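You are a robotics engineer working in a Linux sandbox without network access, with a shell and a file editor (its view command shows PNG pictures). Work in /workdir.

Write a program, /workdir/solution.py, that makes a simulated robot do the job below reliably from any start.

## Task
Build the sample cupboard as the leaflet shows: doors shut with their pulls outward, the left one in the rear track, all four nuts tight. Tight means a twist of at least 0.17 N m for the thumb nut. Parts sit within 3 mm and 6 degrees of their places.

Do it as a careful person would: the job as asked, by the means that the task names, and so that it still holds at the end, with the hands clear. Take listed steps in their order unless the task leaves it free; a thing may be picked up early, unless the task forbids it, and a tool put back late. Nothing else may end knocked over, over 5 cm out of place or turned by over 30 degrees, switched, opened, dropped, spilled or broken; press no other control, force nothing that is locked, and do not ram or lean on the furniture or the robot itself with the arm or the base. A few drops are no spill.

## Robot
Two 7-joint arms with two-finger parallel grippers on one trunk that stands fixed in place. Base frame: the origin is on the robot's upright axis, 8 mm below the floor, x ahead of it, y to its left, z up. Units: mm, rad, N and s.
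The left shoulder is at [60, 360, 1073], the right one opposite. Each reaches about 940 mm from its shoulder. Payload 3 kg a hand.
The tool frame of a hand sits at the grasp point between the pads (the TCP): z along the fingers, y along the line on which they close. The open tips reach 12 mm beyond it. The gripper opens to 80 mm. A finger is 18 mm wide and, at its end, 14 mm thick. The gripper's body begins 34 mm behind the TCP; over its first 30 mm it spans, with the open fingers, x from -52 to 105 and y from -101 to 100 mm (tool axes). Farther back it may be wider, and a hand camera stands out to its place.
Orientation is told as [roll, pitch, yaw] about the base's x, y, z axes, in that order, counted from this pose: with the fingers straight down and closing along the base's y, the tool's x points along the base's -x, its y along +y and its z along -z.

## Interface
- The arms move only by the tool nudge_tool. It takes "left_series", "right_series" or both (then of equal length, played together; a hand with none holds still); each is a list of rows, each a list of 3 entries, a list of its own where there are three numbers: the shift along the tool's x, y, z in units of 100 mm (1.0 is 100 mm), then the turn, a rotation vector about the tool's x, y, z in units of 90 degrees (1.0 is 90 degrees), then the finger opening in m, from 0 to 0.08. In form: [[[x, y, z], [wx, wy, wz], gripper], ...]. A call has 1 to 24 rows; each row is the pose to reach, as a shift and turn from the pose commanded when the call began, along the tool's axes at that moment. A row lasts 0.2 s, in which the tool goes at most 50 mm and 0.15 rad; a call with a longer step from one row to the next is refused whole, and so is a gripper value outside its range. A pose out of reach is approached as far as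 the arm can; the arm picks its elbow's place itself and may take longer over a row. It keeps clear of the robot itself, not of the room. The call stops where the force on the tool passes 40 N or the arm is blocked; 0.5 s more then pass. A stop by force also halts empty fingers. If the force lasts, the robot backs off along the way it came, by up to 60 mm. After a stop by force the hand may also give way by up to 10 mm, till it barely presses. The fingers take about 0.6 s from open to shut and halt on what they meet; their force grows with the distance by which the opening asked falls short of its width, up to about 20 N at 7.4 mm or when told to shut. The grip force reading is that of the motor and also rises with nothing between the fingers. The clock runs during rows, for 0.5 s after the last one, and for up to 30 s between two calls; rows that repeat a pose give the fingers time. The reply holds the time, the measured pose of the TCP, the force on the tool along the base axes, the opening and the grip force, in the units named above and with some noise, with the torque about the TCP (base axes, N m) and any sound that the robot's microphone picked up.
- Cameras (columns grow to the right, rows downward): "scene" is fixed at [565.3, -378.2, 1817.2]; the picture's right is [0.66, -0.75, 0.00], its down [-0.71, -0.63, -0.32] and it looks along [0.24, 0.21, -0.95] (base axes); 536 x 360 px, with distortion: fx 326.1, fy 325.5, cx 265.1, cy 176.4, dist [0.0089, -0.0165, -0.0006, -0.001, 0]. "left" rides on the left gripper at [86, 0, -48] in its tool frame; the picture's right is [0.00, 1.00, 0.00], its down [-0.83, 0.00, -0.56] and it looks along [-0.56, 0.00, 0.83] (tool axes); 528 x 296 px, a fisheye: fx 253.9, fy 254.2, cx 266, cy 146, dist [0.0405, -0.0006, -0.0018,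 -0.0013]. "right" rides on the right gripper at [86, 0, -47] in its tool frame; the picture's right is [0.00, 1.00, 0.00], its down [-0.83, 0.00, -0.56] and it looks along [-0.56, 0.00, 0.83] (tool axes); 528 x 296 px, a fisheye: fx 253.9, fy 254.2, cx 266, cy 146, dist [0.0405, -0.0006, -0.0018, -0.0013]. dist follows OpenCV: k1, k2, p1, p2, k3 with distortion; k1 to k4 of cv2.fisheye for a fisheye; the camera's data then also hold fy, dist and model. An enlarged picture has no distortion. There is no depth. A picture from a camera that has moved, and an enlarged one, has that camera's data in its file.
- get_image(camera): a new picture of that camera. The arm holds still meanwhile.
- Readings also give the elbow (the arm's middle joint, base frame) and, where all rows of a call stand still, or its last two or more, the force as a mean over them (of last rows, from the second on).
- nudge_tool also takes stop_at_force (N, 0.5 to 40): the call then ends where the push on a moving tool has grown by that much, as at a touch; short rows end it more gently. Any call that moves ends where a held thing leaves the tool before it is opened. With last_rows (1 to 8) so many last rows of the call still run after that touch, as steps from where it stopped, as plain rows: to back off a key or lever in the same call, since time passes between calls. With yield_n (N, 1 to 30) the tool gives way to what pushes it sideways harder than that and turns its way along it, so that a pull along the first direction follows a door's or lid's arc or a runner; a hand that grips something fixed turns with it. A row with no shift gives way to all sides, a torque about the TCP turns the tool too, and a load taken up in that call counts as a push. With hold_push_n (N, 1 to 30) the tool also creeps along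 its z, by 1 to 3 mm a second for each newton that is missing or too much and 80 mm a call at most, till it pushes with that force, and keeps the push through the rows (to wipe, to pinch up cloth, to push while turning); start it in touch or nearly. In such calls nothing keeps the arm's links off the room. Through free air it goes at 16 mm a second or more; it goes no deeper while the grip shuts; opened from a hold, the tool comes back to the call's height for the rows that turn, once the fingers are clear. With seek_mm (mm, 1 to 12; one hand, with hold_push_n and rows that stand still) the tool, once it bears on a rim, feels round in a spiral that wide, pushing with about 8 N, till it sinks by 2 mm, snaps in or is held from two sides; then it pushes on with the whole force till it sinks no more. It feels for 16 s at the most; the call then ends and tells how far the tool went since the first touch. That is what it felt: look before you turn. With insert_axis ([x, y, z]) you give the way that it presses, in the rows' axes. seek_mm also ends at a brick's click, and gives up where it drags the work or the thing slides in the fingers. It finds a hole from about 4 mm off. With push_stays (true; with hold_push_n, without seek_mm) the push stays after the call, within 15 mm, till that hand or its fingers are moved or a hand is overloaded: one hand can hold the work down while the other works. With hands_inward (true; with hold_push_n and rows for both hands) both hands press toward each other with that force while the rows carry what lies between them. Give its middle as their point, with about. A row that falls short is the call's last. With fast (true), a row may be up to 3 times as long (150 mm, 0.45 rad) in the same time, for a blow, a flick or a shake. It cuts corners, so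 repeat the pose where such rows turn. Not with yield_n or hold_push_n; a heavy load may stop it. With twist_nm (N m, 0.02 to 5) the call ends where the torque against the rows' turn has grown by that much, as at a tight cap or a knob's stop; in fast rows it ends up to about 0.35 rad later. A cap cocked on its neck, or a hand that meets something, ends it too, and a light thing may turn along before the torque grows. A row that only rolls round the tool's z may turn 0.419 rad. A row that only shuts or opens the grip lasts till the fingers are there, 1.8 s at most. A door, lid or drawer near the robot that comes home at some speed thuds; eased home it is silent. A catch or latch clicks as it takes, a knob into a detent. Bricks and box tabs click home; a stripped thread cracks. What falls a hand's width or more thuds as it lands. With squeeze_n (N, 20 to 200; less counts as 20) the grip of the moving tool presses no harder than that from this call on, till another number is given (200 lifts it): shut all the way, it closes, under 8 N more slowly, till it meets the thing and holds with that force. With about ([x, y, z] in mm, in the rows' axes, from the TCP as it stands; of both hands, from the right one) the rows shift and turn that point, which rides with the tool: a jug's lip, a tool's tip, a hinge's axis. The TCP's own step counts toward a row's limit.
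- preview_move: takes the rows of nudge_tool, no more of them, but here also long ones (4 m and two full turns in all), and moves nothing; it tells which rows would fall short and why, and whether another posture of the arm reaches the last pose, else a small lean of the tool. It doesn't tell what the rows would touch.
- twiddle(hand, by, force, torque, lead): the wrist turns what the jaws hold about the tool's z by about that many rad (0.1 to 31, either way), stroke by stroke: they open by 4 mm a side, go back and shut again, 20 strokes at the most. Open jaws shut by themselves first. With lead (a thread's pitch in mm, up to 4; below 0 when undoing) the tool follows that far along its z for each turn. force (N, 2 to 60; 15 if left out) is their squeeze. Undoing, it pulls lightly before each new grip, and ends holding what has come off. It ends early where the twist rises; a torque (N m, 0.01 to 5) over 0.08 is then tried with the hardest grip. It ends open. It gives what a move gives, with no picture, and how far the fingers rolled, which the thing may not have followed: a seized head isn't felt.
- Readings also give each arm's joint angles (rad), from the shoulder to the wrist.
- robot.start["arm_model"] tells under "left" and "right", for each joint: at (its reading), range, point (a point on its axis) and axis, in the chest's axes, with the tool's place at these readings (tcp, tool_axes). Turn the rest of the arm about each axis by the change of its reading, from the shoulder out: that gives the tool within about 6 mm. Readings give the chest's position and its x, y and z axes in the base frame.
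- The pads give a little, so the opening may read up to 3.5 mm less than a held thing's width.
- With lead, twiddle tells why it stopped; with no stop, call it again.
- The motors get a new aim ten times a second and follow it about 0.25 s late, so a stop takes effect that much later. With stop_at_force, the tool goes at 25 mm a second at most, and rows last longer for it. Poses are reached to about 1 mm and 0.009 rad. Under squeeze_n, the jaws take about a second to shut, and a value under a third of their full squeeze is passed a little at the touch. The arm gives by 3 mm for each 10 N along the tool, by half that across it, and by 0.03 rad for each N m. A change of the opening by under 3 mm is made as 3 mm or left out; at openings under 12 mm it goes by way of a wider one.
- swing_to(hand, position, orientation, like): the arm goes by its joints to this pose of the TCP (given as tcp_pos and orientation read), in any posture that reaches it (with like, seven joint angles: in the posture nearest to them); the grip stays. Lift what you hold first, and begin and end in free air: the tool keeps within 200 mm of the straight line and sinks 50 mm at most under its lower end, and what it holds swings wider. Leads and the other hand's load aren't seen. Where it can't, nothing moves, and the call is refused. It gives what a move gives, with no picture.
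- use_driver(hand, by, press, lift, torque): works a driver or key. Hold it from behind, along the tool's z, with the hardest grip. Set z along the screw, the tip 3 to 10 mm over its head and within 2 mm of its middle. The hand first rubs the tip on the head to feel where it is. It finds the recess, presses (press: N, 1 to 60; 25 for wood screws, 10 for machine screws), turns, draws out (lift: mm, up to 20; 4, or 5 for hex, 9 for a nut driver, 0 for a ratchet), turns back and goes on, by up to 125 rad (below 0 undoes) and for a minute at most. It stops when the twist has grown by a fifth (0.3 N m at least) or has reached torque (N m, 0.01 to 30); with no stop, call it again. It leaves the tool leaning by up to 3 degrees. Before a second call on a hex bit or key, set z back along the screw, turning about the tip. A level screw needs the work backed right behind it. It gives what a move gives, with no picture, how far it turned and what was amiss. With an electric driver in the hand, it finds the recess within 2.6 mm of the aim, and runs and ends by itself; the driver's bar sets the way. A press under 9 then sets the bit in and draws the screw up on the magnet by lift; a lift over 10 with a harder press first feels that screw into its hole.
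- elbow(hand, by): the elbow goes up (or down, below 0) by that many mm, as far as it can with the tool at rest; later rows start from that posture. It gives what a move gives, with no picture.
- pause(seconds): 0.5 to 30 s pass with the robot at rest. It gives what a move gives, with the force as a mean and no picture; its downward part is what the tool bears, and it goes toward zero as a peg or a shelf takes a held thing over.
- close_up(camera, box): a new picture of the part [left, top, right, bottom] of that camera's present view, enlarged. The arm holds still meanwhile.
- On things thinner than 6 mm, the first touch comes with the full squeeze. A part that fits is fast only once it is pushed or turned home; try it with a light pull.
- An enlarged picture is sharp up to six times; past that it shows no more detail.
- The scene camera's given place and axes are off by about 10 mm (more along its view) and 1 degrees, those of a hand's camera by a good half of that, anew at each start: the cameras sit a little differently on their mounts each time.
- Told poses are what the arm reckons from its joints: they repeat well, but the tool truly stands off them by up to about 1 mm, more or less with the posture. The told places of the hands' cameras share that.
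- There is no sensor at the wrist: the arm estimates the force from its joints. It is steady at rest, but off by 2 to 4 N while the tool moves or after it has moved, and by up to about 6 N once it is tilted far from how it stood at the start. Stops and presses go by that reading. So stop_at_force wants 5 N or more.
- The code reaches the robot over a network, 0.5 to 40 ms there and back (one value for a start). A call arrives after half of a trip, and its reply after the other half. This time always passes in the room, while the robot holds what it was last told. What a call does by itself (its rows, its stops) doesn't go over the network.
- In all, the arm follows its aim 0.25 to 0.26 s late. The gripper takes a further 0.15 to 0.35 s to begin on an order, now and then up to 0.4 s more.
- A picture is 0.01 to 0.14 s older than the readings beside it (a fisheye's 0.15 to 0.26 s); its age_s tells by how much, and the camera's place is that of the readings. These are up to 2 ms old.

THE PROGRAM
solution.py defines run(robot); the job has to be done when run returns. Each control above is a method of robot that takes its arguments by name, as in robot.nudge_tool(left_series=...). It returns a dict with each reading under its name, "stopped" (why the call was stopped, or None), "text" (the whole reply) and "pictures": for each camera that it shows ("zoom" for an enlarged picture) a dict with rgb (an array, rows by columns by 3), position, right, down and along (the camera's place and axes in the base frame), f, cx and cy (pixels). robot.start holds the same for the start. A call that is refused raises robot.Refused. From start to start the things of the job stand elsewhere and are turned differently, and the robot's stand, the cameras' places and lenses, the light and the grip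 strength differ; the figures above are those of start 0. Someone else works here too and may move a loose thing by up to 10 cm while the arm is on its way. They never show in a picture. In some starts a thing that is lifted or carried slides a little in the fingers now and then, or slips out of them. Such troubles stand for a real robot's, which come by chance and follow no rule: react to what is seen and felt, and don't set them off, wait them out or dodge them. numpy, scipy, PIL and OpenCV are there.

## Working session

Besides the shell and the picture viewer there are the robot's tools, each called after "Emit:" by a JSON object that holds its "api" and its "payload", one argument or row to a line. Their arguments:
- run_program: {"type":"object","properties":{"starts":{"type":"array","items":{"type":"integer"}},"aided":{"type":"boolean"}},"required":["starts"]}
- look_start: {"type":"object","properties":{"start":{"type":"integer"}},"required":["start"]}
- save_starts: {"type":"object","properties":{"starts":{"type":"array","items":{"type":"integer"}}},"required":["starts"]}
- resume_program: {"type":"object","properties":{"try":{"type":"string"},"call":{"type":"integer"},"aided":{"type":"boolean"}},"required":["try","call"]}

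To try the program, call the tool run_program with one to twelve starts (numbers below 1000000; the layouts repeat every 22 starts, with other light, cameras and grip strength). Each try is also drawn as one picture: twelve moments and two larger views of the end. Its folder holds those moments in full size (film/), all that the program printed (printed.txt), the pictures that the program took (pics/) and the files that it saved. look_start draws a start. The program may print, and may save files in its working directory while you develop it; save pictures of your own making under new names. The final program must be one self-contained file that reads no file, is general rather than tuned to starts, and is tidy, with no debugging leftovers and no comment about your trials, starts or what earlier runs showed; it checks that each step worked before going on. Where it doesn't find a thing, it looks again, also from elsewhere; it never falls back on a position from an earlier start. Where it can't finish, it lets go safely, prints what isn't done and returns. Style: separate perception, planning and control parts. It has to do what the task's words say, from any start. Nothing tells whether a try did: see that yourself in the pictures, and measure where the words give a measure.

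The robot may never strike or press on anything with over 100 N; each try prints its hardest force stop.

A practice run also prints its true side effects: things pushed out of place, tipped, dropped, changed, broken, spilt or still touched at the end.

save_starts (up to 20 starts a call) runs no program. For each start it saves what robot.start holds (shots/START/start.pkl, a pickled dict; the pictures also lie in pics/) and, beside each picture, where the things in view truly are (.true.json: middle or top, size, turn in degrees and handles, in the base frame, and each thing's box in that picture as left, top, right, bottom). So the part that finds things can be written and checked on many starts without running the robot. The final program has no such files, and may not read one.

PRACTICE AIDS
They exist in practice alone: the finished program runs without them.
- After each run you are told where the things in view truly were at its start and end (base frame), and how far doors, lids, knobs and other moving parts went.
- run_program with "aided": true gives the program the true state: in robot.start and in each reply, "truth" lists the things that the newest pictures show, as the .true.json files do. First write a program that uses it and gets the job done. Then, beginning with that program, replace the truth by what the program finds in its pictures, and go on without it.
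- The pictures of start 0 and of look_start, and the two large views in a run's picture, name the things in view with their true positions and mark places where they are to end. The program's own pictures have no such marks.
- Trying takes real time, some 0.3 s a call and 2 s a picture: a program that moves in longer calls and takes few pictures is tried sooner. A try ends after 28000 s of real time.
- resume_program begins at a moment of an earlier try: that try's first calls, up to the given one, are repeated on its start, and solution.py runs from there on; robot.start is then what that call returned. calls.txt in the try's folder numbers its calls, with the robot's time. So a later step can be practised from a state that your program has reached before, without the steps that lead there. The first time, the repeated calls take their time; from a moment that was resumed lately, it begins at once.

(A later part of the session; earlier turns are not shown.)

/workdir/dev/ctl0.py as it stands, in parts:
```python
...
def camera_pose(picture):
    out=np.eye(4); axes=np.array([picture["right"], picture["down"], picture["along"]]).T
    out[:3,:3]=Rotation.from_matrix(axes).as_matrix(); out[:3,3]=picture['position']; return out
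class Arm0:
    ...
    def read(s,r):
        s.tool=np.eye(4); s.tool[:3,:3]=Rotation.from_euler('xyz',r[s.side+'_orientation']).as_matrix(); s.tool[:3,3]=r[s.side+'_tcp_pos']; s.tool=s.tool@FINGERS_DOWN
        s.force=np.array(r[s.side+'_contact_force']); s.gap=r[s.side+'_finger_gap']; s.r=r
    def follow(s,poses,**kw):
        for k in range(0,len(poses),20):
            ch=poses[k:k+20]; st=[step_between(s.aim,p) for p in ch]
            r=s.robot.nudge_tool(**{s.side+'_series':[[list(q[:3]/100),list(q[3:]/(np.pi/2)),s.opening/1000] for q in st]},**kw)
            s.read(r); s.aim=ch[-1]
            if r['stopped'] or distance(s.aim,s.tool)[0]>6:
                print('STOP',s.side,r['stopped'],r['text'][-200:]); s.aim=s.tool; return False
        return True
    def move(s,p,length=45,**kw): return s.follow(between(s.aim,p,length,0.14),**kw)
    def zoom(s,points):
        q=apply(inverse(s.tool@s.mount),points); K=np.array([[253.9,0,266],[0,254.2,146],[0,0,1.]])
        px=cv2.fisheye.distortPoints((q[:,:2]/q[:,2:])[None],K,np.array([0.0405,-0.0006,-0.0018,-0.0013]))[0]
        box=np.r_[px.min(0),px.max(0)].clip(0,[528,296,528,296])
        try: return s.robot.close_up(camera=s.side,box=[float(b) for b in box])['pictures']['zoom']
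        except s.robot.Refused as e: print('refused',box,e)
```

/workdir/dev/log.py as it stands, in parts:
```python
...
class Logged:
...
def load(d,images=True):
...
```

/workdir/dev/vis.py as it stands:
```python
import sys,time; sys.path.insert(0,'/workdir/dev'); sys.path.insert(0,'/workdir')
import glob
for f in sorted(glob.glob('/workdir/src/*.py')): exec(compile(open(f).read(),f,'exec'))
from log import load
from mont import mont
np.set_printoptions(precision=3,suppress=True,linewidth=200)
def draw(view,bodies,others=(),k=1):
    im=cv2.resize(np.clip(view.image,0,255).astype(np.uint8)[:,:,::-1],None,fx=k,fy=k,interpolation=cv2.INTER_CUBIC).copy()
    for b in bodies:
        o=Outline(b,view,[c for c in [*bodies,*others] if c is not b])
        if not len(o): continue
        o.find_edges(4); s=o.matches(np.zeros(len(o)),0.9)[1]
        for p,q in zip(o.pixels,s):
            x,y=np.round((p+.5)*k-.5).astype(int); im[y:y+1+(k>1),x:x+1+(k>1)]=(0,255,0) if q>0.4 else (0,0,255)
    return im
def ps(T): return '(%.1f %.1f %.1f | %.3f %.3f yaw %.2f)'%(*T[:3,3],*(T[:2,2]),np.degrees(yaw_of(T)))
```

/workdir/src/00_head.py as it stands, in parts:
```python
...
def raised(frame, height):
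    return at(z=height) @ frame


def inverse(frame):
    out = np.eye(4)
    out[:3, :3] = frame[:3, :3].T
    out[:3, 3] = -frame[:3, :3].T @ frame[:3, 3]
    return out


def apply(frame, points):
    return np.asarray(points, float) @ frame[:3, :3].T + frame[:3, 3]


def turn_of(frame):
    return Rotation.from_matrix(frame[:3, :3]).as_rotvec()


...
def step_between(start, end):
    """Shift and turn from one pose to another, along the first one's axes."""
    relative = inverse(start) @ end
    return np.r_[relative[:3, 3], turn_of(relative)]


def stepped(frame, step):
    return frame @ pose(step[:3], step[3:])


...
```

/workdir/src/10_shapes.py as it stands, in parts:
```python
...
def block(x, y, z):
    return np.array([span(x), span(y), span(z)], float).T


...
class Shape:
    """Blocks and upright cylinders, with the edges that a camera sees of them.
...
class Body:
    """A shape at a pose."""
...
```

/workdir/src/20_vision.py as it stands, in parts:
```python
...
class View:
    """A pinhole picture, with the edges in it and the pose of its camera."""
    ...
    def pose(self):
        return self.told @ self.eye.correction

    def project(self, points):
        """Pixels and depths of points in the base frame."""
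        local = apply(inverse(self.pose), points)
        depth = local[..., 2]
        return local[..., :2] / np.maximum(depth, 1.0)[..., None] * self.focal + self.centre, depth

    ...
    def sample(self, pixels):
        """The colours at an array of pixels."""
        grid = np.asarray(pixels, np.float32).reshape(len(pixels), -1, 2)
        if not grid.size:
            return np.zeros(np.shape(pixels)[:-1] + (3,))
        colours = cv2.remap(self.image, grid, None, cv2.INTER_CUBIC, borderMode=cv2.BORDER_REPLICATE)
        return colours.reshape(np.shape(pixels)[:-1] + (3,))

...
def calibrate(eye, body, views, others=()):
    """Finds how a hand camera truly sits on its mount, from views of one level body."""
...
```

```bash
cd /workdir && cat > dev/e3.py <<'E'
exec(open('/workdir/dev/ctl0.py').read())
import pickle
class Eye0:
    def __init__(s): s.correction=np.eye(4)
def tool(r,s):
    T=np.eye(4); T[:3,:3]=Rotation.from_euler('xyz',r[s+'_orientation']).as_matrix(); T[:3,3]=r[s+'_tcp_pos']; return T@FINGERS_DOWN
def hand(o): return Shape('h',[block(22,(s*(o/2-1),s*(o/2+18)),(-10,14)) for s in SIGNS]+[block(26,(s*(o/2),s*(o/2+32)),(-36,-8)) for s in SIGNS]+[block(46,204,(-100,-33))])
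ims=[];out={}
for S in range(11):
    log=load(f'runs/007_start{S}'); r0=log[0][2]
    b=[t for t in r0['truth'] if t['name']=='cupboard base'][0]
    for s in SIDES:
        base=Body(BASE,at(*b['centre'][:2],b['foot_top_z'][0],np.radians(b['yaw'])))
        T0=base.pose
        mount=inverse(tool(r0,s))@camera_pose(r0['pictures'][s]); eye=Eye0()
        Z=[r['pictures']['zoom'] for n,kw,r in log if n=='close_up' and kw['camera']==s and isinstance(r,dict)]
        V=[View(z,eye,[Body(hand(40),camera_pose(z)@inverse(mount))]) for z in Z[4:12]]
        t=time.time(); sc=calibrate(eye,base,V[:7]); out[S,s]=(eye.correction,base.pose)
        print(S,s[0],np.round(sc,2),'base err',np.round(base.pose[:3,3]-T0[:3,3],1),'cam',np.round((mount@eye.correction)[:3,3],1),np.round(turn_of(mount@eye.correction),3),'%.1fs'%(time.time()-t))
        v=V[7]; im=np.clip(v.image*1.6,0,255).astype(np.uint8)[:,:,::-1].copy(); T=v.hands[0].pose
        for g in SIGNS:
            P=v.project(apply(T,[(9,20*g,-8),(9,20*g,12),(-9,20*g,12),(-9,20*g,-8),(9,20*g,-8),(9,34*g,-8),(9,34*g,12),(9,20*g,12)]))[0]
            cv2.polylines(im,[np.round(P*8).astype(np.int32)],False,(0,255,0),1,cv2.LINE_AA,3)
        c=v.project(apply(T,(0,0,0)))[0].astype(int); ims.append(cv2.getRectSubPix(im,(400,170),(float(c[0]),float(c[1]))))
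pickle.dump(out,open('/tmp/cal.pkl','wb'))
cv2.imwrite('/tmp/a.png',np.vstack([np.hstack(ims[i:i+4]) for i in range(0,20,4)]))
E
python3 dev/e3.py
```

```text
0 l [0.71 0.65 0.48 0.71 0.3  0.67 0.58] base err [-0.2 -0.9  9.2] cam [ 92.8   0.3 -56.6] [-0.464 -0.484  1.506] 1.0s
0 r [0.39 0.49 0.74 0.63 0.73 0.77 0.73] base err [-0.1  0.6  3.6] cam [ 85.2  10.4 -53.7] [-0.474 -0.475  1.53 ] 1.0s
1 l [0.43 0.77 0.76 0.76 0.59 0.78 0.68] base err [-0.7  0.5 -0.1] cam [ 72.7   6.7 -40.8] [-0.453 -0.469  1.518] 1.0s
1 r [0.26 0.75 0.8  0.85 0.68 0.66 0.78] base err [ 0.2  1.  -0.9] cam [ 86.8  -3.2 -51.3] [-0.466 -0.47   1.525] 1.1s
2 l [0.29 0.81 0.72 0.63 0.71 0.78 0.71] base err [ 0.6 -0.6  2.1] cam [ 89.6   2.1 -49.3] [-0.453 -0.471  1.516] 1.0s
2 r [0.68 0.84 0.79 0.73 0.61 0.7  0.83] base err [ 1.6 -0.   0.8] cam [ 83.6   0.4 -55.9] [-0.471 -0.469  1.526] 1.0s
3 l [0.4  0.74 0.81 0.9  0.75 0.75 0.78] base err [0.8 1.1 1. ] cam [ 80.    2.  -41.3] [-0.458 -0.475  1.532] 1.1s
3 r [0.4  0.61 0.45 0.54 0.24 0.74 0.57] base err [ 1.2  0.4 10.5] cam [ 89.3   6.8 -65. ] [-0.455 -0.471  1.529] 1.0s
4 l [0.77 0.83 0.72 0.83 0.54 0.91 0.59] base err [ 0.9 -0.6  2.5] cam [ 92.9  -2.9 -56. ] [-0.46  -0.466  1.525] 1.0s
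4 r [0.77 0.82 0.83 0.81 0.56 0.85 0.72] base err [ 1.6 -0.2 -0.8] cam [ 92.9  -0.4 -51.9] [-0.475 -0.474  1.519] 1.1s
5 l [0.86 0.89 0.87 0.89 0.73 0.85 0.77] base err [ 0.8 -0.4 -0.1] cam [ 77.4   9.7 -44.6] [-0.471 -0.475  1.526] 1.1s
5 r [0.51 0.76 0.52 0.79 0.5  0.85 0.62] base err [ 0.5 -0.9  2. ] cam [ 90.3   6.  -45.9] [-0.467 -0.461  1.526] 1.1s
6 l [0.81 0.76 0.72 0.88 0.65 0.76 0.84] base err [ 0.4  0.7 -0.4] cam [ 96.5  -2.7 -57.3] [-0.471 -0.469  1.516] 1.1s
6 r [0.72 0.76 0.8  0.83 0.59 0.64 0.63] base err [ 1.4 -1.3  1.2] cam [ 91.3   0.7 -52. ] [-0.463 -0.481  1.518] 1.1s
7 l [0.57 0.79 0.77 0.63 0.58 0.7  0.82] base err [ 1.2 -0.2  5.1] cam [ 87.    0.6 -63.9] [-0.484 -0.46   1.515] 1.1s
7 r [0.86 0.83 0.48 0.54 0.49 0.78 0.84] base err [2.8 0.8 5.5] cam [ 90.8   2.4 -56.1] [-0.478 -0.488  1.526] 1.2s
8 l [0.38 0.59 0.63 0.91 0.51 0.83 0.69] base err [0.1 1.8 1.7] cam [ 82.4  -5.5 -45. ] [-0.475 -0.475  1.514] 1.2s
8 r [0.49 0.81 0.45 0.46 0.41 0.86 0.68] base err [1.5 1.1 2. ] cam [ 92.3  -0.  -50.4] [-0.482 -0.466  1.521] 1.2s
9 l [0.29 0.66 0.77 0.83 0.32 0.76 0.69] base err [1.4 2.5 1.8] cam [ 92.6   4.3 -52.9] [-0.48  -0.456  1.533] 1.1s
9 r [0.36 0.63 0.76 0.83 0.79 0.84 0.86] base err [ 0.2 -1.5  0.1] cam [ 71.7  -5.8 -38.8] [-0.469 -0.467  1.516] 1.1s
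10 l [0.43 0.78 0.46 0.59 0.39 0.63 0.75] base err [ 2.2 -1.2  2.2] cam [ 83.4  -0.9 -49. ] [-0.452 -0.469  1.521] 1.1s
10 r [0.68 0.72 0.43 0.61 0.43 0.71 0.61] base err [0.1 2.6 5.1] cam [ 86.2  -2.4 -48.6] [-0.472 -0.451  1.518] 1.2s
```

View /tmp/a.png

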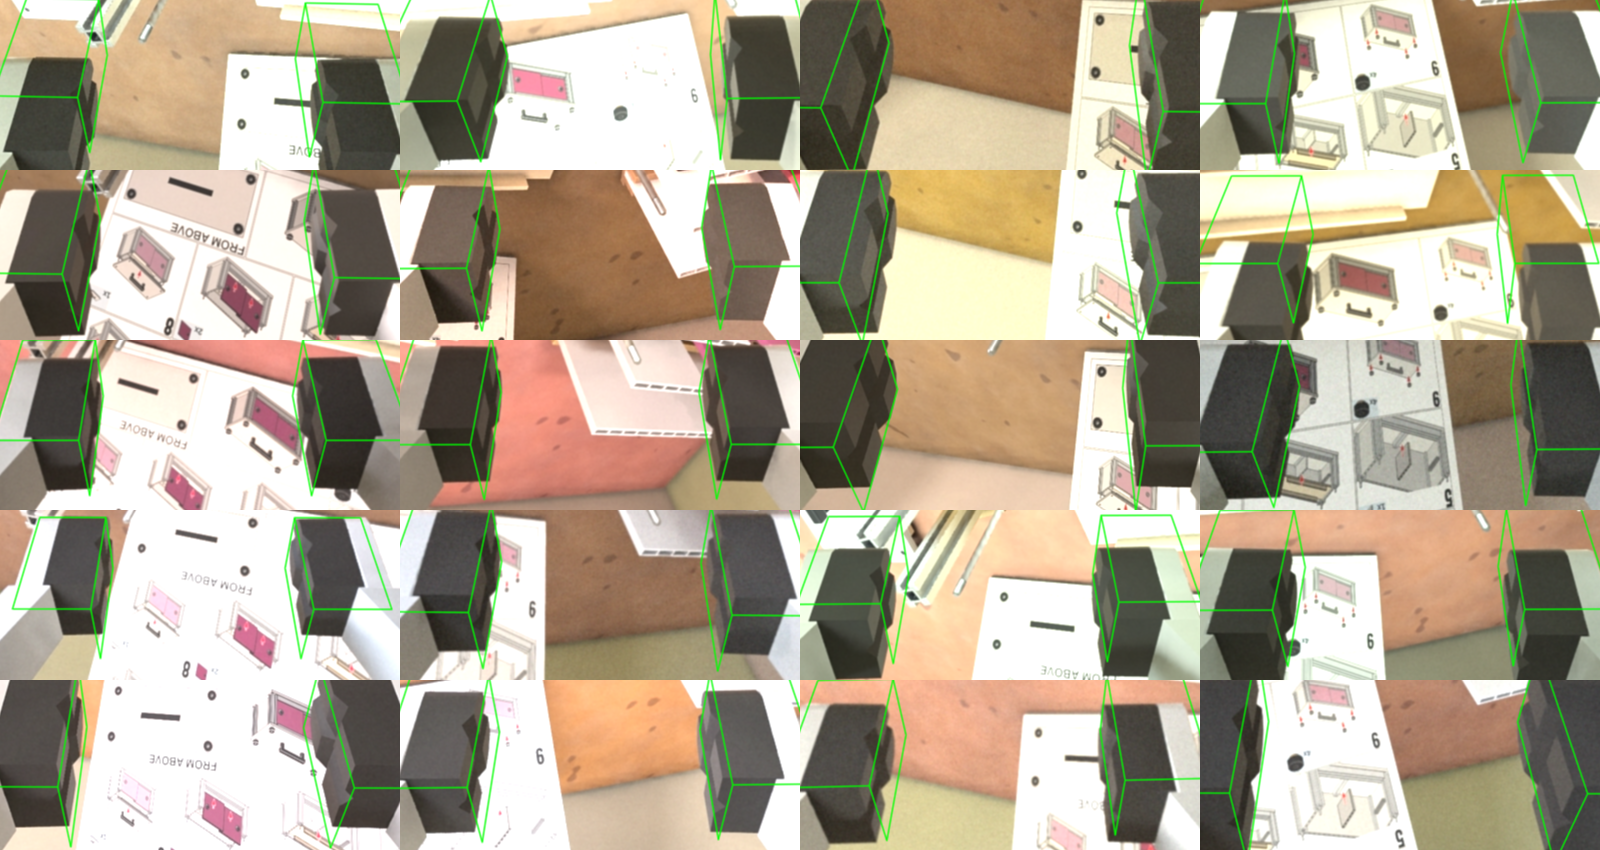

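```bash
cd /workdir && cat > dev/e4.py <<'E'
exec(open('/workdir/dev/e3.py').read().split('ims=[]')[0])
out=pickle.load(open('/tmp/cal.pkl','rb')); ims=[]
for S,s in ((5,'left'),(6,'left'),(4,'right'),(2,'right')):
    log=load(f'runs/007_start{S}'); r0=log[0][2]
    mount=inverse(tool(r0,s))@camera_pose(r0['pictures'][s]); eye=Eye0(); eye.correction=out[S,s][0]
    z=[r['pictures']['zoom'] for n,kw,r in log if n=='close_up' and kw['camera']==s and isinstance(r,dict)][11]
    v=View(z,eye); T=v.told@inverse(mount)
    y,zz=np.meshgrid(np.arange(-40,40,.1),np.arange(-22,18,.1))
    P=np.stack([np.full_like(y,9),y,zz],-1); im=np.clip((v.sample(v.project(apply(T,P))[0]).clip(0)/255)**.6*300,0,255).astype(np.uint8)[:,:,::-1].copy()
    im[20::50,::5]=(0,255,0); im[::5,::50]=(0,255,0); im[220,::2]=(0,0,255)
    ims.append(im)
cv2.imwrite('/tmp/a.png',np.vstack([np.hstack(ims[i:i+2]) for i in range(0,4,2)]))
E
python3 dev/e4.py; ls runs/005_start7/pics/*zoom.png | tail -12
```

```text
runs/005_start7/pics/139_zoom.png
runs/005_start7/pics/142_zoom.png
runs/005_start7/pics/143_zoom.png
runs/005_start7/pics/155_zoom.png
runs/005_start7/pics/160_zoom.png
runs/005_start7/pics/161_zoom.png
runs/005_start7/pics/165_zoom.png
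runs/005_start7/pics/166_zoom.png
runs/005_start7/pics/169_zoom.png
runs/005_start7/pics/170_zoom.png
runs/005_start7/pics/174_zoom.png
runs/005_start7/pics/175_zoom.png
```

View /tmp/a.png

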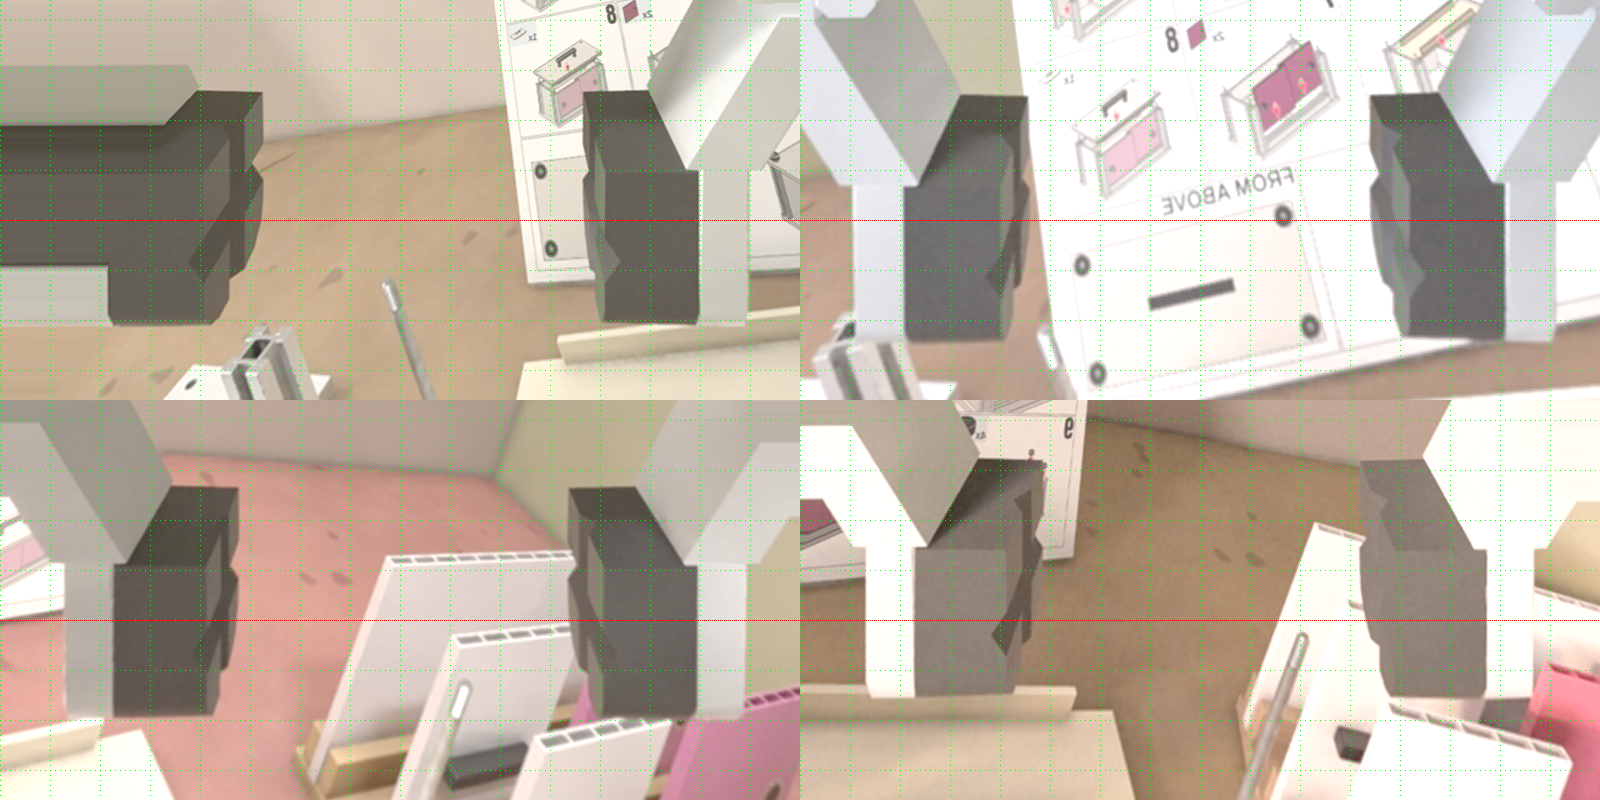

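```bash
cd /workdir && cat > solution.py <<'E'
exec(open('/workdir/dev/ctl0.py').read())
import json,os,pickle
def run(robot):
    start=int(os.getcwd().split('start')[-1]); robot=Logged(robot)
    b=[t for t in robot.start['truth'] if t['name']=='cupboard base'][0]
    base=Body(BASE,at(*b['centre'][:2],b['foot_top_z'][0],np.radians(b['yaw'])))
    arms={s:Arm0(robot,s) for s in SIDES}; k=np.array([1,1,1,1e3,1e3,1e3]); rec={}
    for s,g in (('left',1),('right',-1)):
        a=arms[s]; a.move(raised(a.aim,1150-a.aim[2,3])); a.move(pose((400,260*g,1200))@FINGERS_DOWN)
    def err(a,tag):
        z=robot.close_up(camera=a.side,box=[250,130,280,160])['pictures']['zoom']
        rec.setdefault(tag,[]).append(np.r_[step_between(a.aim,camera_pose(z)@inverse(a.mount))*k,a.force])
    for s,g in (('left',1),('right',-1)):
        a=arms[s]; home=a.aim; c=base.pose[:3,3]; a.opening=40
        az=np.arctan2(c[1]-360*g,c[0]-60)
        for da,d,h,dy,lean,roll in [(0,200,330,0,0,0),(.3,130,270,.5,0,0),(-.5,150,280,-.4,0,0),(-.7,110,330,0,0,.45),(0,230,260,0,-.5,0),(0,60,340,0,.45,0),(.2,130,330,0,0,-.45),(-1.5,120,300,0,0,0),(-2,100,300,0,0,0),(1,80,300,0,0,0)]:
            T=at(*c,yaw=az+da*g)@at(-d,0,h,dy*g)@pose(turn=(roll*g,lean,0))@FINGERS_DOWN
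            a.move(T); a.read(robot.pause(seconds=1)); a.zoom(base.corners)
        for o in (10,40,80):
            a.opening=o; a.follow([a.aim]*6); a.zoom(apply(a.tool,[(12,-o/2-26,-8),(12,o/2+26,-8),(12,o/2+26,22),(-9,-o/2-26,12),(12,0,25)]))
        a.move(raised(a.aim,100)); a.move(home)
    a=arms['right']; rng=np.random.default_rng(start)
    for n in range(7):
        T=at(600+rng.uniform(-60,60),rng.uniform(-250,0),1100,rng.uniform(-1,1))@FINGERS_DOWN
        a.move(T); err(a,'a move')
        for j in range(4): a.read(robot.pause(seconds=.5*(1+j//2))); err(a,'b pause%d'%j)
        for j in range(3): a.move(raised(a.aim,-1.5),.5); err(a,'c down%d'%j)
        a.follow([a.aim]*5); err(a,'d still')
        a.move(raised(a.aim,-40),4); err(a,'e down40')
        a.follow([stepped(a.aim,rng.normal(size=6)*[.4,.4,.4,.002,.002,.002])]*8); err(a,'f small+wait')
        a.read(robot.pause(seconds=5)); err(a,'g pause5')
    pickle.dump(rec,open('rec.pkl','wb'))
    for t,v in rec.items(): print(t,np.std(v,0).round(2))
E
```

```text
(no output)
```

Emit:
{"api": "run_program", "payload": {
  "starts": [14,19,21],
  "aided": true
}}

```text
start 14: the program ran to its end; ended at 266 s after 250 calls; force stops 0; side effects: none; picture: runs/008_start14/film.png
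truly, at the start (base frame, mm): cupboard base middle [525.0, 20.0, 817.0], turned -82.0 degrees; corner post middle [464.0, -191.0, 809.0], turned -89.0 degrees; corner post middle [524.0, -190.0, 809.0], turned -89.0 degrees; corner post middle [584.0, -188.0, 809.0], turned -89.0 degrees; corner post middle [644.0, -187.0, 809.0], turned -89.0 degrees; back panel middle [577.0, 361.0, 806.0], turned -89.0 degrees; side panel middle [448.0, 279.0, 806.0], turned -89.0 degrees; sliding door middle [452.0, 421.0, 804.0], turned -89.0 degrees; side panel middle [510.0, 280.0, 806.0], turned -89.0 degrees; sliding door middle [514.0, 422.0, 804.0], turned -89.0 degrees; divider panel middle [392.0, 328.0, 775.0], turned -89.0 degrees; lipped shelf middle [669.0, 22.0, 744.0], turned -79.0 degrees; cupboard top middle [716.0, -347.0, 765.0], turned -151.0 degrees; thumb nut middle [372.0, 52.0, 740.0], turned 132.0 degrees; thumb nut middle [386.0, -23.0, 740.0], turned 88.0 degrees; thumb nut middle [386.0, -77.0, 740.0], turned -102.0 degrees
truly, at the end (base frame, mm): cupboard base middle [525.0, 20.0, 817.0], turned -82.0 degrees; corner post middle [464.0, -191.0, 809.0], turned -89.0 degrees; corner post middle [524.0, -190.0, 809.0], turned -89.0 degrees; corner post middle [584.0, -188.0, 809.0], turned -89.0 degrees; corner post middle [644.0, -187.0, 809.0], turned -89.0 degrees; back panel middle [577.0, 361.0, 806.0], turned -89.0 degrees; side panel middle [448.0, 279.0, 806.0], turned -89.0 degrees; sliding door middle [452.0, 421.0, 804.0], turned -89.0 degrees; side panel middle [510.0, 280.0, 806.0], turned -89.0 degrees; sliding door middle [514.0, 422.0, 804.0], turned -89.0 degrees; divider panel middle [392.0, 328.0, 775.0], turned -89.0 degrees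; lipped shelf middle [669.0, 22.0, 744.0], turned -79.0 degrees; cupboard top middle [716.0, -347.0, 765.0], turned -151.0 degrees; thumb nut middle [372.0, 52.0, 740.0], turned 132.0 degrees; thumb nut middle [386.0, -23.0, 740.0], turned 88.0 degrees; thumb nut middle [386.0, -77.0, 740.0], turned -102.0 degrees
a move [0.31 0.49 0.31 3.29 3.01 3.34 0.57 1.28 0.76]
b pause0 [0.44 0.47 0.26 2.49 2.67 2.6  0.37 0.93 0.57]
b pause1 [0.44 0.47 0.24 2.52 2.66 2.6  0.4  0.97 0.57]
b pause2 [0.44 0.47 0.24 2.51 2.65 2.59 0.38 0.93 0.6 ]
b pause3 [0.44 0.47 0.24 2.52 2.65 2.61 0.38 0.94 0.58]
c down0 [0.44 0.41 0.42 2.54 2.63 2.52 0.39 0.97 0.78]
c down1 [0.41 0.47 0.29 2.6  2.63 2.56 0.54 0.78 0.95]
c down2 [0.48 0.39 0.22 2.65 2.62 2.55 0.7  0.6  0.79]
d still [0.48 0.4  0.21 2.62 2.59 2.55 0.75 0.58 0.76]
e down40 [0.39 0.35 0.32 2.53 2.63 2.69 0.55 0.67 0.96]
f small+wait [0.46 0.53 0.24 2.8  2.07 2.18 0.59 0.54 0.86]
g pause5 [0.47 0.52 0.24 2.81 2.06 2.19 0.6  0.58 0.86]

start 19: the program ran to its end; ended at 270 s after 250 calls; force stops 0; side effects: none; picture: runs/008_start19/film.png
truly, at the start (base frame, mm): cupboard base middle [622.0, 19.0, 830.0], turned -92.0 degrees; corner post middle [515.0, -237.0, 822.0], turned -89.0 degrees; corner post middle [575.0, -236.0, 822.0], turned -89.0 degrees; corner post middle [635.0, -235.0, 822.0], turned -89.0 degrees; corner post middle [695.0, -233.0, 822.0], turned -89.0 degrees; back panel middle [667.0, 332.0, 819.0], turned -98.0 degrees; side panel middle [527.0, 270.0, 819.0], turned -98.0 degrees; sliding door middle [553.0, 410.0, 817.0], turned -98.0 degrees; side panel middle [588.0, 262.0, 819.0], turned -98.0 degrees; sliding door middle [614.0, 402.0, 817.0], turned -98.0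 degrees; divider panel middle [478.0, 328.0, 788.0], turned -98.0 degrees; lipped shelf middle [768.0, 25.0, 757.0], turned -87.0 degrees; cupboard top middle [726.0, -401.0, 778.0], turned 179.0 degrees; thumb nut middle [475.0, 127.0, 753.0], turned 38.0 degrees; thumb nut middle [478.0, 16.0, 753.0], turned -128.0 degrees; thumb nut middle [475.0, -56.0, 753.0], turned 145.0 degrees
truly, at the end (base frame, mm): cupboard base middle [622.0, 19.0, 830.0], turned -92.0 degrees; corner post middle [515.0, -237.0, 822.0], turned -89.0 degrees; corner post middle [575.0, -236.0, 822.0], turned -89.0 degrees; corner post middle [635.0, -235.0, 822.0], turned -89.0 degrees; corner post middle [695.0, -233.0, 822.0], turned -89.0 degrees; back panel middle [667.0, 332.0, 819.0], turned -98.0 degrees; side panel middle [527.0, 270.0, 819.0], turned -98.0 degrees; sliding door middle [553.0, 410.0, 817.0], turned -98.0 degrees; side panel middle [588.0, 262.0, 819.0], turned -98.0 degrees; sliding door middle [614.0, 402.0, 817.0], turned -98.0 degrees; divider panel middle [478.0, 328.0, 788.0], turned -98.0 degrees; lipped shelf middle [768.0, 25.0, 757.0], turned -87.0 degrees; cupboard top middle [726.0, -401.0, 778.0], turned 179.0 degrees; thumb nut middle [475.0, 127.0, 753.0], turned 38.0 degrees; thumb nut middle [478.0, 16.0, 753.0], turned -128.0 degrees; thumb nut middle [475.0, -56.0, 753.0], turned 145.0 degrees
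a move [0.22 0.67 0.17 1.63 2.66 2.68 0.7  0.61 0.43]
b pause0 [0.24 0.46 0.25 1.31 2.15 2.06 0.63 0.6  0.38]
b pause1 [0.24 0.46 0.24 1.32 2.18 2.07 0.63 0.6  0.38]
b pause2 [0.24 0.46 0.24 1.33 2.16 2.07 0.66 0.6  0.37]
b pause3 [0.22 0.46 0.25 1.32 2.17 2.07 0.63 0.6  0.36]
c down0 [0.28 0.13 0.3  1.24 2.16 2.06 0.67 0.54 0.42]
c down1 [0.29 0.17 0.23 1.36 2.15 2.02 0.86 0.5  0.52]
c down2 [0.28 0.19 0.44 1.29 2.23 2.07 0.72 0.47 0.55]
d still [0.26 0.18 0.4  1.26 2.23 2.08 0.69 0.49 0.53]
e down40 [0.25 0.22 0.11 1.46 2.12 2.28 0.45 0.64 0.3 ]
f small+wait [0.3  0.31 0.34 0.82 2.68 2.25 0.44 0.73 0.49]
g pause5 [0.3  0.31 0.34 0.82 2.67 2.26 0.44 0.73 0.47]

start 21: the program ran to its end; ended at 257 s after 250 calls; force stops 0; side effects: none; picture: runs/008_start21/film.png
truly, at the start (base frame, mm): cupboard base middle [637.0, 64.0, 830.0], turned -86.0 degrees; corner post middle [541.0, -141.0, 823.0], turned -94.0 degrees; corner post middle [601.0, -146.0, 823.0], turned -94.0 degrees; corner post middle [661.0, -151.0, 823.0], turned -94.0 degrees; corner post middle [721.0, -155.0, 823.0], turned -94.0 degrees; back panel middle [762.0, 441.0, 819.0], turned -85.0 degrees; side panel middle [640.0, 350.0, 819.0], turned -85.0 degrees; sliding door middle [633.0, 492.0, 818.0], turned -85.0 degrees; side panel middle [702.0, 356.0, 819.0], turned -85.0 degrees; sliding door middle [695.0, 498.0, 818.0], turned -85.0 degrees; divider panel middle [580.0, 395.0, 789.0], turned -85.0 degrees; lipped shelf middle [775.0, 167.0, 758.0], turned -88.0 degrees; cupboard top middle [728.0, -321.0, 779.0], turned -169.0 degrees; thumb nut middle [459.0, 218.0, 754.0], turned -168.0 degrees; thumb nut middle [504.0, 159.0, 754.0], turned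 -43.0 degrees; thumb nut middle [526.0, 4.0, 754.0], turned 24.0 degrees
truly, at the end (base frame, mm): cupboard base middle [637.0, 64.0, 830.0], turned -86.0 degrees; corner post middle [541.0, -141.0, 823.0], turned -94.0 degrees; corner post middle [601.0, -146.0, 823.0], turned -94.0 degrees; corner post middle [661.0, -151.0, 823.0], turned -94.0 degrees; corner post middle [721.0, -155.0, 823.0], turned -94.0 degrees; back panel middle [762.0, 441.0, 819.0], turned -85.0 degrees; side panel middle [640.0, 350.0, 819.0], turned -85.0 degrees; sliding door middle [633.0, 492.0, 818.0], turned -85.0 degrees; side panel middle [702.0, 356.0, 819.0], turned -85.0 degrees; sliding door middle [695.0, 498.0, 818.0], turned -85.0 degrees; divider panel middle [580.0, 395.0, 789.0], turned -85.0 degrees; lipped shelf middle [775.0, 167.0, 758.0], turned -88.0 degrees; cupboard top middle [728.0, -321.0, 779.0], turned -169.0 degrees; thumb nut middle [459.0, 218.0, 754.0], turned -168.0 degrees; thumb nut middle [504.0, 159.0, 754.0], turned -43.0 degrees; thumb nut middle [526.0, 4.0, 754.0], turned 24.0 degrees
a move [0.21 0.57 0.41 2.56 2.01 2.94 0.51 0.6  0.52]
b pause0 [0.27 0.42 0.3  1.15 1.73 1.72 0.39 0.48 0.69]
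b pause1 [0.28 0.44 0.3  1.16 1.74 1.74 0.28 0.52 0.65]
b pause2 [0.28 0.44 0.3  1.17 1.74 1.73 0.3  0.45 0.67]
b pause3 [0.27 0.41 0.3  1.15 1.75 1.75 0.3  0.46 0.6 ]
c down0 [0.15 0.17 0.35 1.4  1.58 1.73 0.25 0.41 0.56]
c down1 [0.17 0.19 0.36 1.22 1.6  1.73 0.3  0.35 0.63]
c down2 [0.21 0.12 0.29 1.25 1.7  1.66 0.31 0.25 0.59]
d still [0.2  0.13 0.26 1.28 1.68 1.68 0.29 0.31 0.56]
e down40 [0.16 0.18 0.34 1.25 1.45 1.74 0.22 0.5  0.52]
f small+wait [0.18 0.37 0.29 1.82 2.38 0.8  0.18 0.46 0.55]
g pause5 [0.18 0.38 0.29 1.83 2.35 0.81 0.18 0.49 0.55]
```

```bash
cd /workdir && cat > dev/e5.py <<'E'
exec(open('/workdir/dev/e3.py').read().split('ims=[]')[0])
def fk(m,q):
    T=np.eye(4); A=[];P=[]
    for a,p,d in zip(m['axis'],m['point'],np.array(q)-m['at']):
        A.append(T[:3,:3]@a); P.append(apply(T,p)); T=T@pose(p)@pose(turn=np.array(a)*d)@pose(-np.array(p))
    E=np.eye(4); E[:3,:3]=np.array(m['tool_axes']).T; E[:3,3]=m['tcp']; E=T@E
    J=np.array([np.r_[E[:3,:3].T@np.cross(a,E[:3,3]-p),E[:3,:3].T@a] for a,p in zip(A,P)]).T
    return E,J
log=load('runs/008_start14',False); m=log[0][2]['arm_model']['right']; rec=pickle.load(open('runs/008_start14/rec.pkl','rb'))
Q=[log[i-1][2]['right_joint angles'] for i,(n,kw,r) in enumerate(log) if n=='close_up' and kw['box']==[250,130,280,160]]
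k=np.array([1,1,1,1e3,1e3,1e3]); i=0; qp=np.array(Q[0])
for n in range(6):
    for t in rec:
        q=np.array(Q[i]); i+=1; E,J=fk(m,q); e=rec[t][n][:6]
        dq=np.linalg.solve(np.delete(J,2,1),e/k)*1e3
        if t in('b pause0','c down0','c down2','e down40','f small+wait'): print('%-12s'%t,e.round(1),dq.round(1),np.round((q-qp)*1e3).astype(int)); qp=q
E
python3 dev/e5.py
```

```text
b pause0     [-0.9  0.2  0.3  1.3 -2.   0.4] [ 0.9  1.6 -0.9 -1.6 -2.8  1.8] [ 0 -4  0  5  2 -7  0]
c down0      [-1.   0.2  0.2  1.  -1.8  0.4] [ 0.8  1.9 -1.6 -1.3 -2.3  1.6] [ 0  0  0  2  0 -1  1]
c down2      [-0.9  0.3  0.1  1.5 -2.   0.8] [ 1.   1.6 -1.3 -1.8 -2.4  2.4] [ 0  2  0  5  0 -9  0]
e down40     [-0.5  0.3  0.5  1.3 -1.7  0.6] [ 0.8  0.7  0.6 -1.6 -3.1  2.1] [  0  26  -2  68  -6 -94   4]
f small+wait [ 0.1 -0.3  0.6  1.1 -3.1 -1.3] [-0.4 -1.5  4.5 -0.9 -6.1 -1.1] [ 0  4  0 -2 -1 -2  0]
b pause0     [ 0.5  0.4  0.6  2.  -3.2 -0.3] [ 2.   2.  -1.4 -4.   0.8  3. ] [ 197    1  -33 -122    8  124 1435]
c down0      [ 0.4  0.3 -0.1  2.  -2.8 -0.4] [ 1.7  1.4 -2.6 -3.5  2.7  2.4] [ 0  0  0  2  0 -4  0]
c down2      [ 0.4  0.4  0.3  2.  -2.9 -0.4] [ 1.7  2.  -2.4 -3.7  1.9  2.6] [ 0  2 -2  7  0 -7  0]
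e down40     [ 0.3  0.6  0.3  2.4 -3.  -0.5] [ 1.7  2.9 -3.6 -4.1  2.5  3. ] [  2  26   0  66  -5 -94   3]
f small+wait [-0.2  0.9  0.2  2.  -1.9 -1.2] [ 0.8  3.9 -5.4 -3.   3.2  0.7] [ 0  6  0 -5  0  2  0]
b pause0     [-0.8  0.5  0.2 -4.1 -0.3 -2.2] [-0.7  1.9 -1.8  3.8 -1.9 -4.2] [ -191   -32    -9   -72    14    99 -1005]
c down0      [-0.7  0.4 -0.1 -4.3 -0.4 -2.1] [-0.9  1.3 -1.7  3.9 -1.5 -4.4] [ 0  0  0  2  0 -3  0]
c down2      [-0.7  0.3  0.2 -4.1  0.1 -2. ] [-1.   1.6 -1.4  3.9 -1.7 -4.5] [ 0  2  0  7  0 -7  0]
e down40     [-0.6  0.4  1.  -3.9 -0.3 -2.3] [-0.7  2.   0.2  3.7 -3.9 -4.7] [  0  26   0  70  -3 -96   3]
f small+wait [-0.7  0.5  0.6 -4.9 -0.8 -3.4] [-0.8  1.6 -0.   4.5 -4.1 -6.2] [ 0 -2  0  0  0  0  0]
b pause0     [-0.3  0.8  0.9  0.7  4.7 -4.3] [-1.1  4.7 -4.4  4.3  2.2 -7. ] [ 27 -90 -83   8  26  87 798]
c down0      [-0.3  0.7  0.5  0.7  4.8 -4. ] [-1.1  4.1 -4.7  4.4  3.1 -6.8] [ 0  0  0  2  0 -3  0]
c down2      [ 0.1  0.7  0.6  1.   4.6 -4.1] [-0.5  3.9 -4.2  4.2  3.  -6.2] [ 0  1  0  7 -2 -7  0]
e down40     [-0.9 -0.2  0.9  1.   5.  -4.6] [-2.7  2.7 -1.9  4.8  2.  -9.5] [  0  28  -2  68   0 -96  -2]
f small+wait [ 0.3  0.7  0.7 -3.5 -0.4  2.1] [ 0.7  0.5  1.9  0.9 -5.8  2.3] [ 3 -5  2  5 -5 -9 16]
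b pause0     [-0.6 -0.3  0.2 -1.5 -3.   4.3] [-0.8  0.8  0.1  2.6 -3.1  2.5] [  -85   -68    94   -24    -7    96 -1578]
c down0      [-0.6 -0.2  1.  -1.9 -2.9  4.2] [-0.7  1.4  1.3  2.9 -4.8  2.4] [ 0  0  0  4  0 -4  0]
c down2      [-0.9 -0.1 -0.  -1.6 -2.8  4.4] [-0.2  1.4 -1.4  2.6 -2.   3.2] [ 0  2  0  3  0 -5  0]
e down40     [-0.7 -0.2  0.8 -1.5 -2.8  4.1] [-0.5  1.9  0.   2.5 -3.9  2.5] [  0  31   0  66  -5 -98   3]
f small+wait [-0.7 -0.7  0.2 -3.6 -0.5  3.6] [-1.4  3.3 -4.   3.6  1.6  0.4] [ 0 -2  0  4  1  0 -1]
b pause0     [-0.1 -0.4  0.5  2.8 -2.7  1.4] [ 0.1 -1.   3.  -3.2 -4.3  2.9] [139 -57  94 -42  -7 100 509]
c down0      [-1.   0.3 -0.2  3.1 -2.8  1.1] [ 1.4  1.5 -2.  -4.  -1.9  4. ] [ 0  3  0  0 -1 -2  2]
c down2      [-0.9  0.3 -0.2  3.3 -2.9  1.2] [ 1.4  1.3 -1.4 -4.3 -2.2  4.4] [ 0  2  0  5  0 -9  0]
e down40     [-0.8  0.3  0.2  3.1 -2.5  1.3] [ 1.4  1.4 -0.9 -4.3 -2.6  4.8] [  2  31   0  65  -9 -96   5]
f small+wait [-1.  -0.1  0.4  2.6 -3.4 -0.7] [ 0.5  1.8 -0.5 -4.  -4.3  1.7] [0 0 0 0 0 0 0]
```

```bash
cd /workdir && cat > dev/e6.py <<'E'
exec(open('/workdir/dev/e3.py').read().split('ims=[]')[0])
for S in (14,19,21):
    log=load(f'runs/008_start{S}',False); r0=log[0][2]; s='right'; mount=inverse(tool(r0,s))@camera_pose(r0['pictures'][s])
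    T=[camera_pose(r['pictures']['zoom'])@inverse(mount) for i,(n,kw,r) in enumerate(log) if n=='close_up' and kw['box']==[250,130,280,160]]
    T=np.array(T).reshape(7,12,4,4)[:,[4,5,6,8,9,11]].reshape(-1,4,4)
    X=np.c_[T[:,:3,3],np.degrees(Rotation.from_matrix((T@FINGERS_DOWN)[:,:3,:3]).as_euler('xyz'))]
    if S==14: print(X[:18].round(2))
    else: print(X[[0,5,6,11,12,17,18,23]].round(2))
    for p in (1,.5,.25): print(p,np.abs(np.exp(2j*np.pi*X/p).mean(0)).round(2),np.abs(np.exp(2j*np.pi*np.diff(X,axis=0)/p).mean(0)).round(2))
E
python3 dev/e6.py
```

```text
[[ 640.42 -159.21 1099.66   -0.08   -0.11   23.21]
 [ 640.52 -159.2  1098.26   -0.06   -0.11   23.21]
 [ 640.33 -159.02 1096.37   -0.07   -0.11   23.2 ]
 [ 640.45 -159.14 1095.39   -0.08   -0.12   23.19]
 [ 640.02 -159.33 1055.05   -0.08   -0.1    23.2 ]
 [ 640.84 -159.73 1054.37   -0.07   -0.11   23.19]
 [ 608.66  -62.78 1099.38   -0.12   -0.18  -49.99]
 [ 608.65  -62.96 1098.64   -0.12   -0.16  -49.99]
 [ 608.95  -62.78 1096.35   -0.14   -0.17  -49.98]
 [ 608.75  -62.87 1095.25   -0.12   -0.16  -49.99]
 [ 608.95  -62.78 1055.16   -0.14   -0.17  -49.98]
 [ 610.26  -62.17 1055.26   -0.13   -0.17  -49.98]
 [ 657.39 -174.91 1099.72    0.24   -0.01   -4.14]
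 [ 657.29 -175.01 1098.63    0.24   -0.02   -4.14]
 [ 657.29 -174.92 1096.33    0.23   -0.02   -4.14]
 [ 657.27 -175.12 1095.29    0.24    0.     -4.14]
 [ 657.19 -175.   1054.52    0.23   -0.02   -4.13]
 [ 657.2  -175.   1054.75    0.24   -0.03   -4.13]]
1 [0.26 0.25 0.29 0.61 0.69 0.26] [0.46 0.5  0.21 0.83 0.89 0.81]
0.5 [0.17 0.21 0.27 0.18 0.52 0.29] [0.14 0.12 0.17 0.76 0.84 0.84]
0.25 [0.15 0.13 0.11 0.25 0.46 0.14] [0.15 0.11 0.17 0.78 0.82 0.83]
[[ 591.27  -17.96 1100.54   -0.08    0.11  -26.06]
 [ 590.97  -19.09 1056.56   -0.08    0.09  -26.08]
 [ 649.82  -18.69 1099.68   -0.15    0.15   -7.43]
 [ 650.41  -18.2  1054.57   -0.15    0.15   -7.43]
 [ 617.53  -20.69 1099.99   -0.05   -0.06  -51.73]
 [ 617.94  -20.87 1055.47   -0.03   -0.04  -51.73]
 [ 654.72 -158.22 1100.03    0.08   -0.15   16.93]
 [ 654.71 -159.   1055.72    0.08   -0.15   16.94]]
1 [0.08 0.28 0.08 0.85 0.72 0.34] [0.44 0.47 0.09 0.89 0.87 0.8 ]
0.5 [0.08 0.06 0.15 0.58 0.31 0.19] [0.11 0.19 0.11 0.87 0.79 0.77]
0.25 [0.03 0.29 0.13 0.3  0.43 0.07] [0.2  0.03 0.13 0.65 0.77 0.72]
[[ 633.91  -99.7  1100.71   -0.01    0.18   23.96]
 [ 633.63  -99.49 1056.14   -0.01    0.16   23.96]
 [ 620.95 -200.96 1100.15    0.06   -0.12   19.95]
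 [ 622.25 -200.75 1055.08   -0.33    0.2    19.45]
 [ 653.86 -164.53 1100.57    0.      0.     -6.7 ]
 [ 654.43 -165.16 1055.73   -0.02    0.03   -6.71]
 [ 612.89 -142.6  1100.22    0.04    0.03  -35.48]
 [ 612.9  -142.49 1056.13    0.05    0.03  -35.48]]
1 [0.26 0.37 0.1  0.87 0.85 0.42] [0.55 0.42 0.35 0.89 0.9  0.85]
0.5 [0.09 0.19 0.08 0.67 0.49 0.28] [0.22 0.16 0.02 0.84 0.77 0.8 ]
0.25 [0.04 0.09 0.07 0.6  0.15 0.44] [0.13 0.13 0.1  0.74 0.75 0.86]
```

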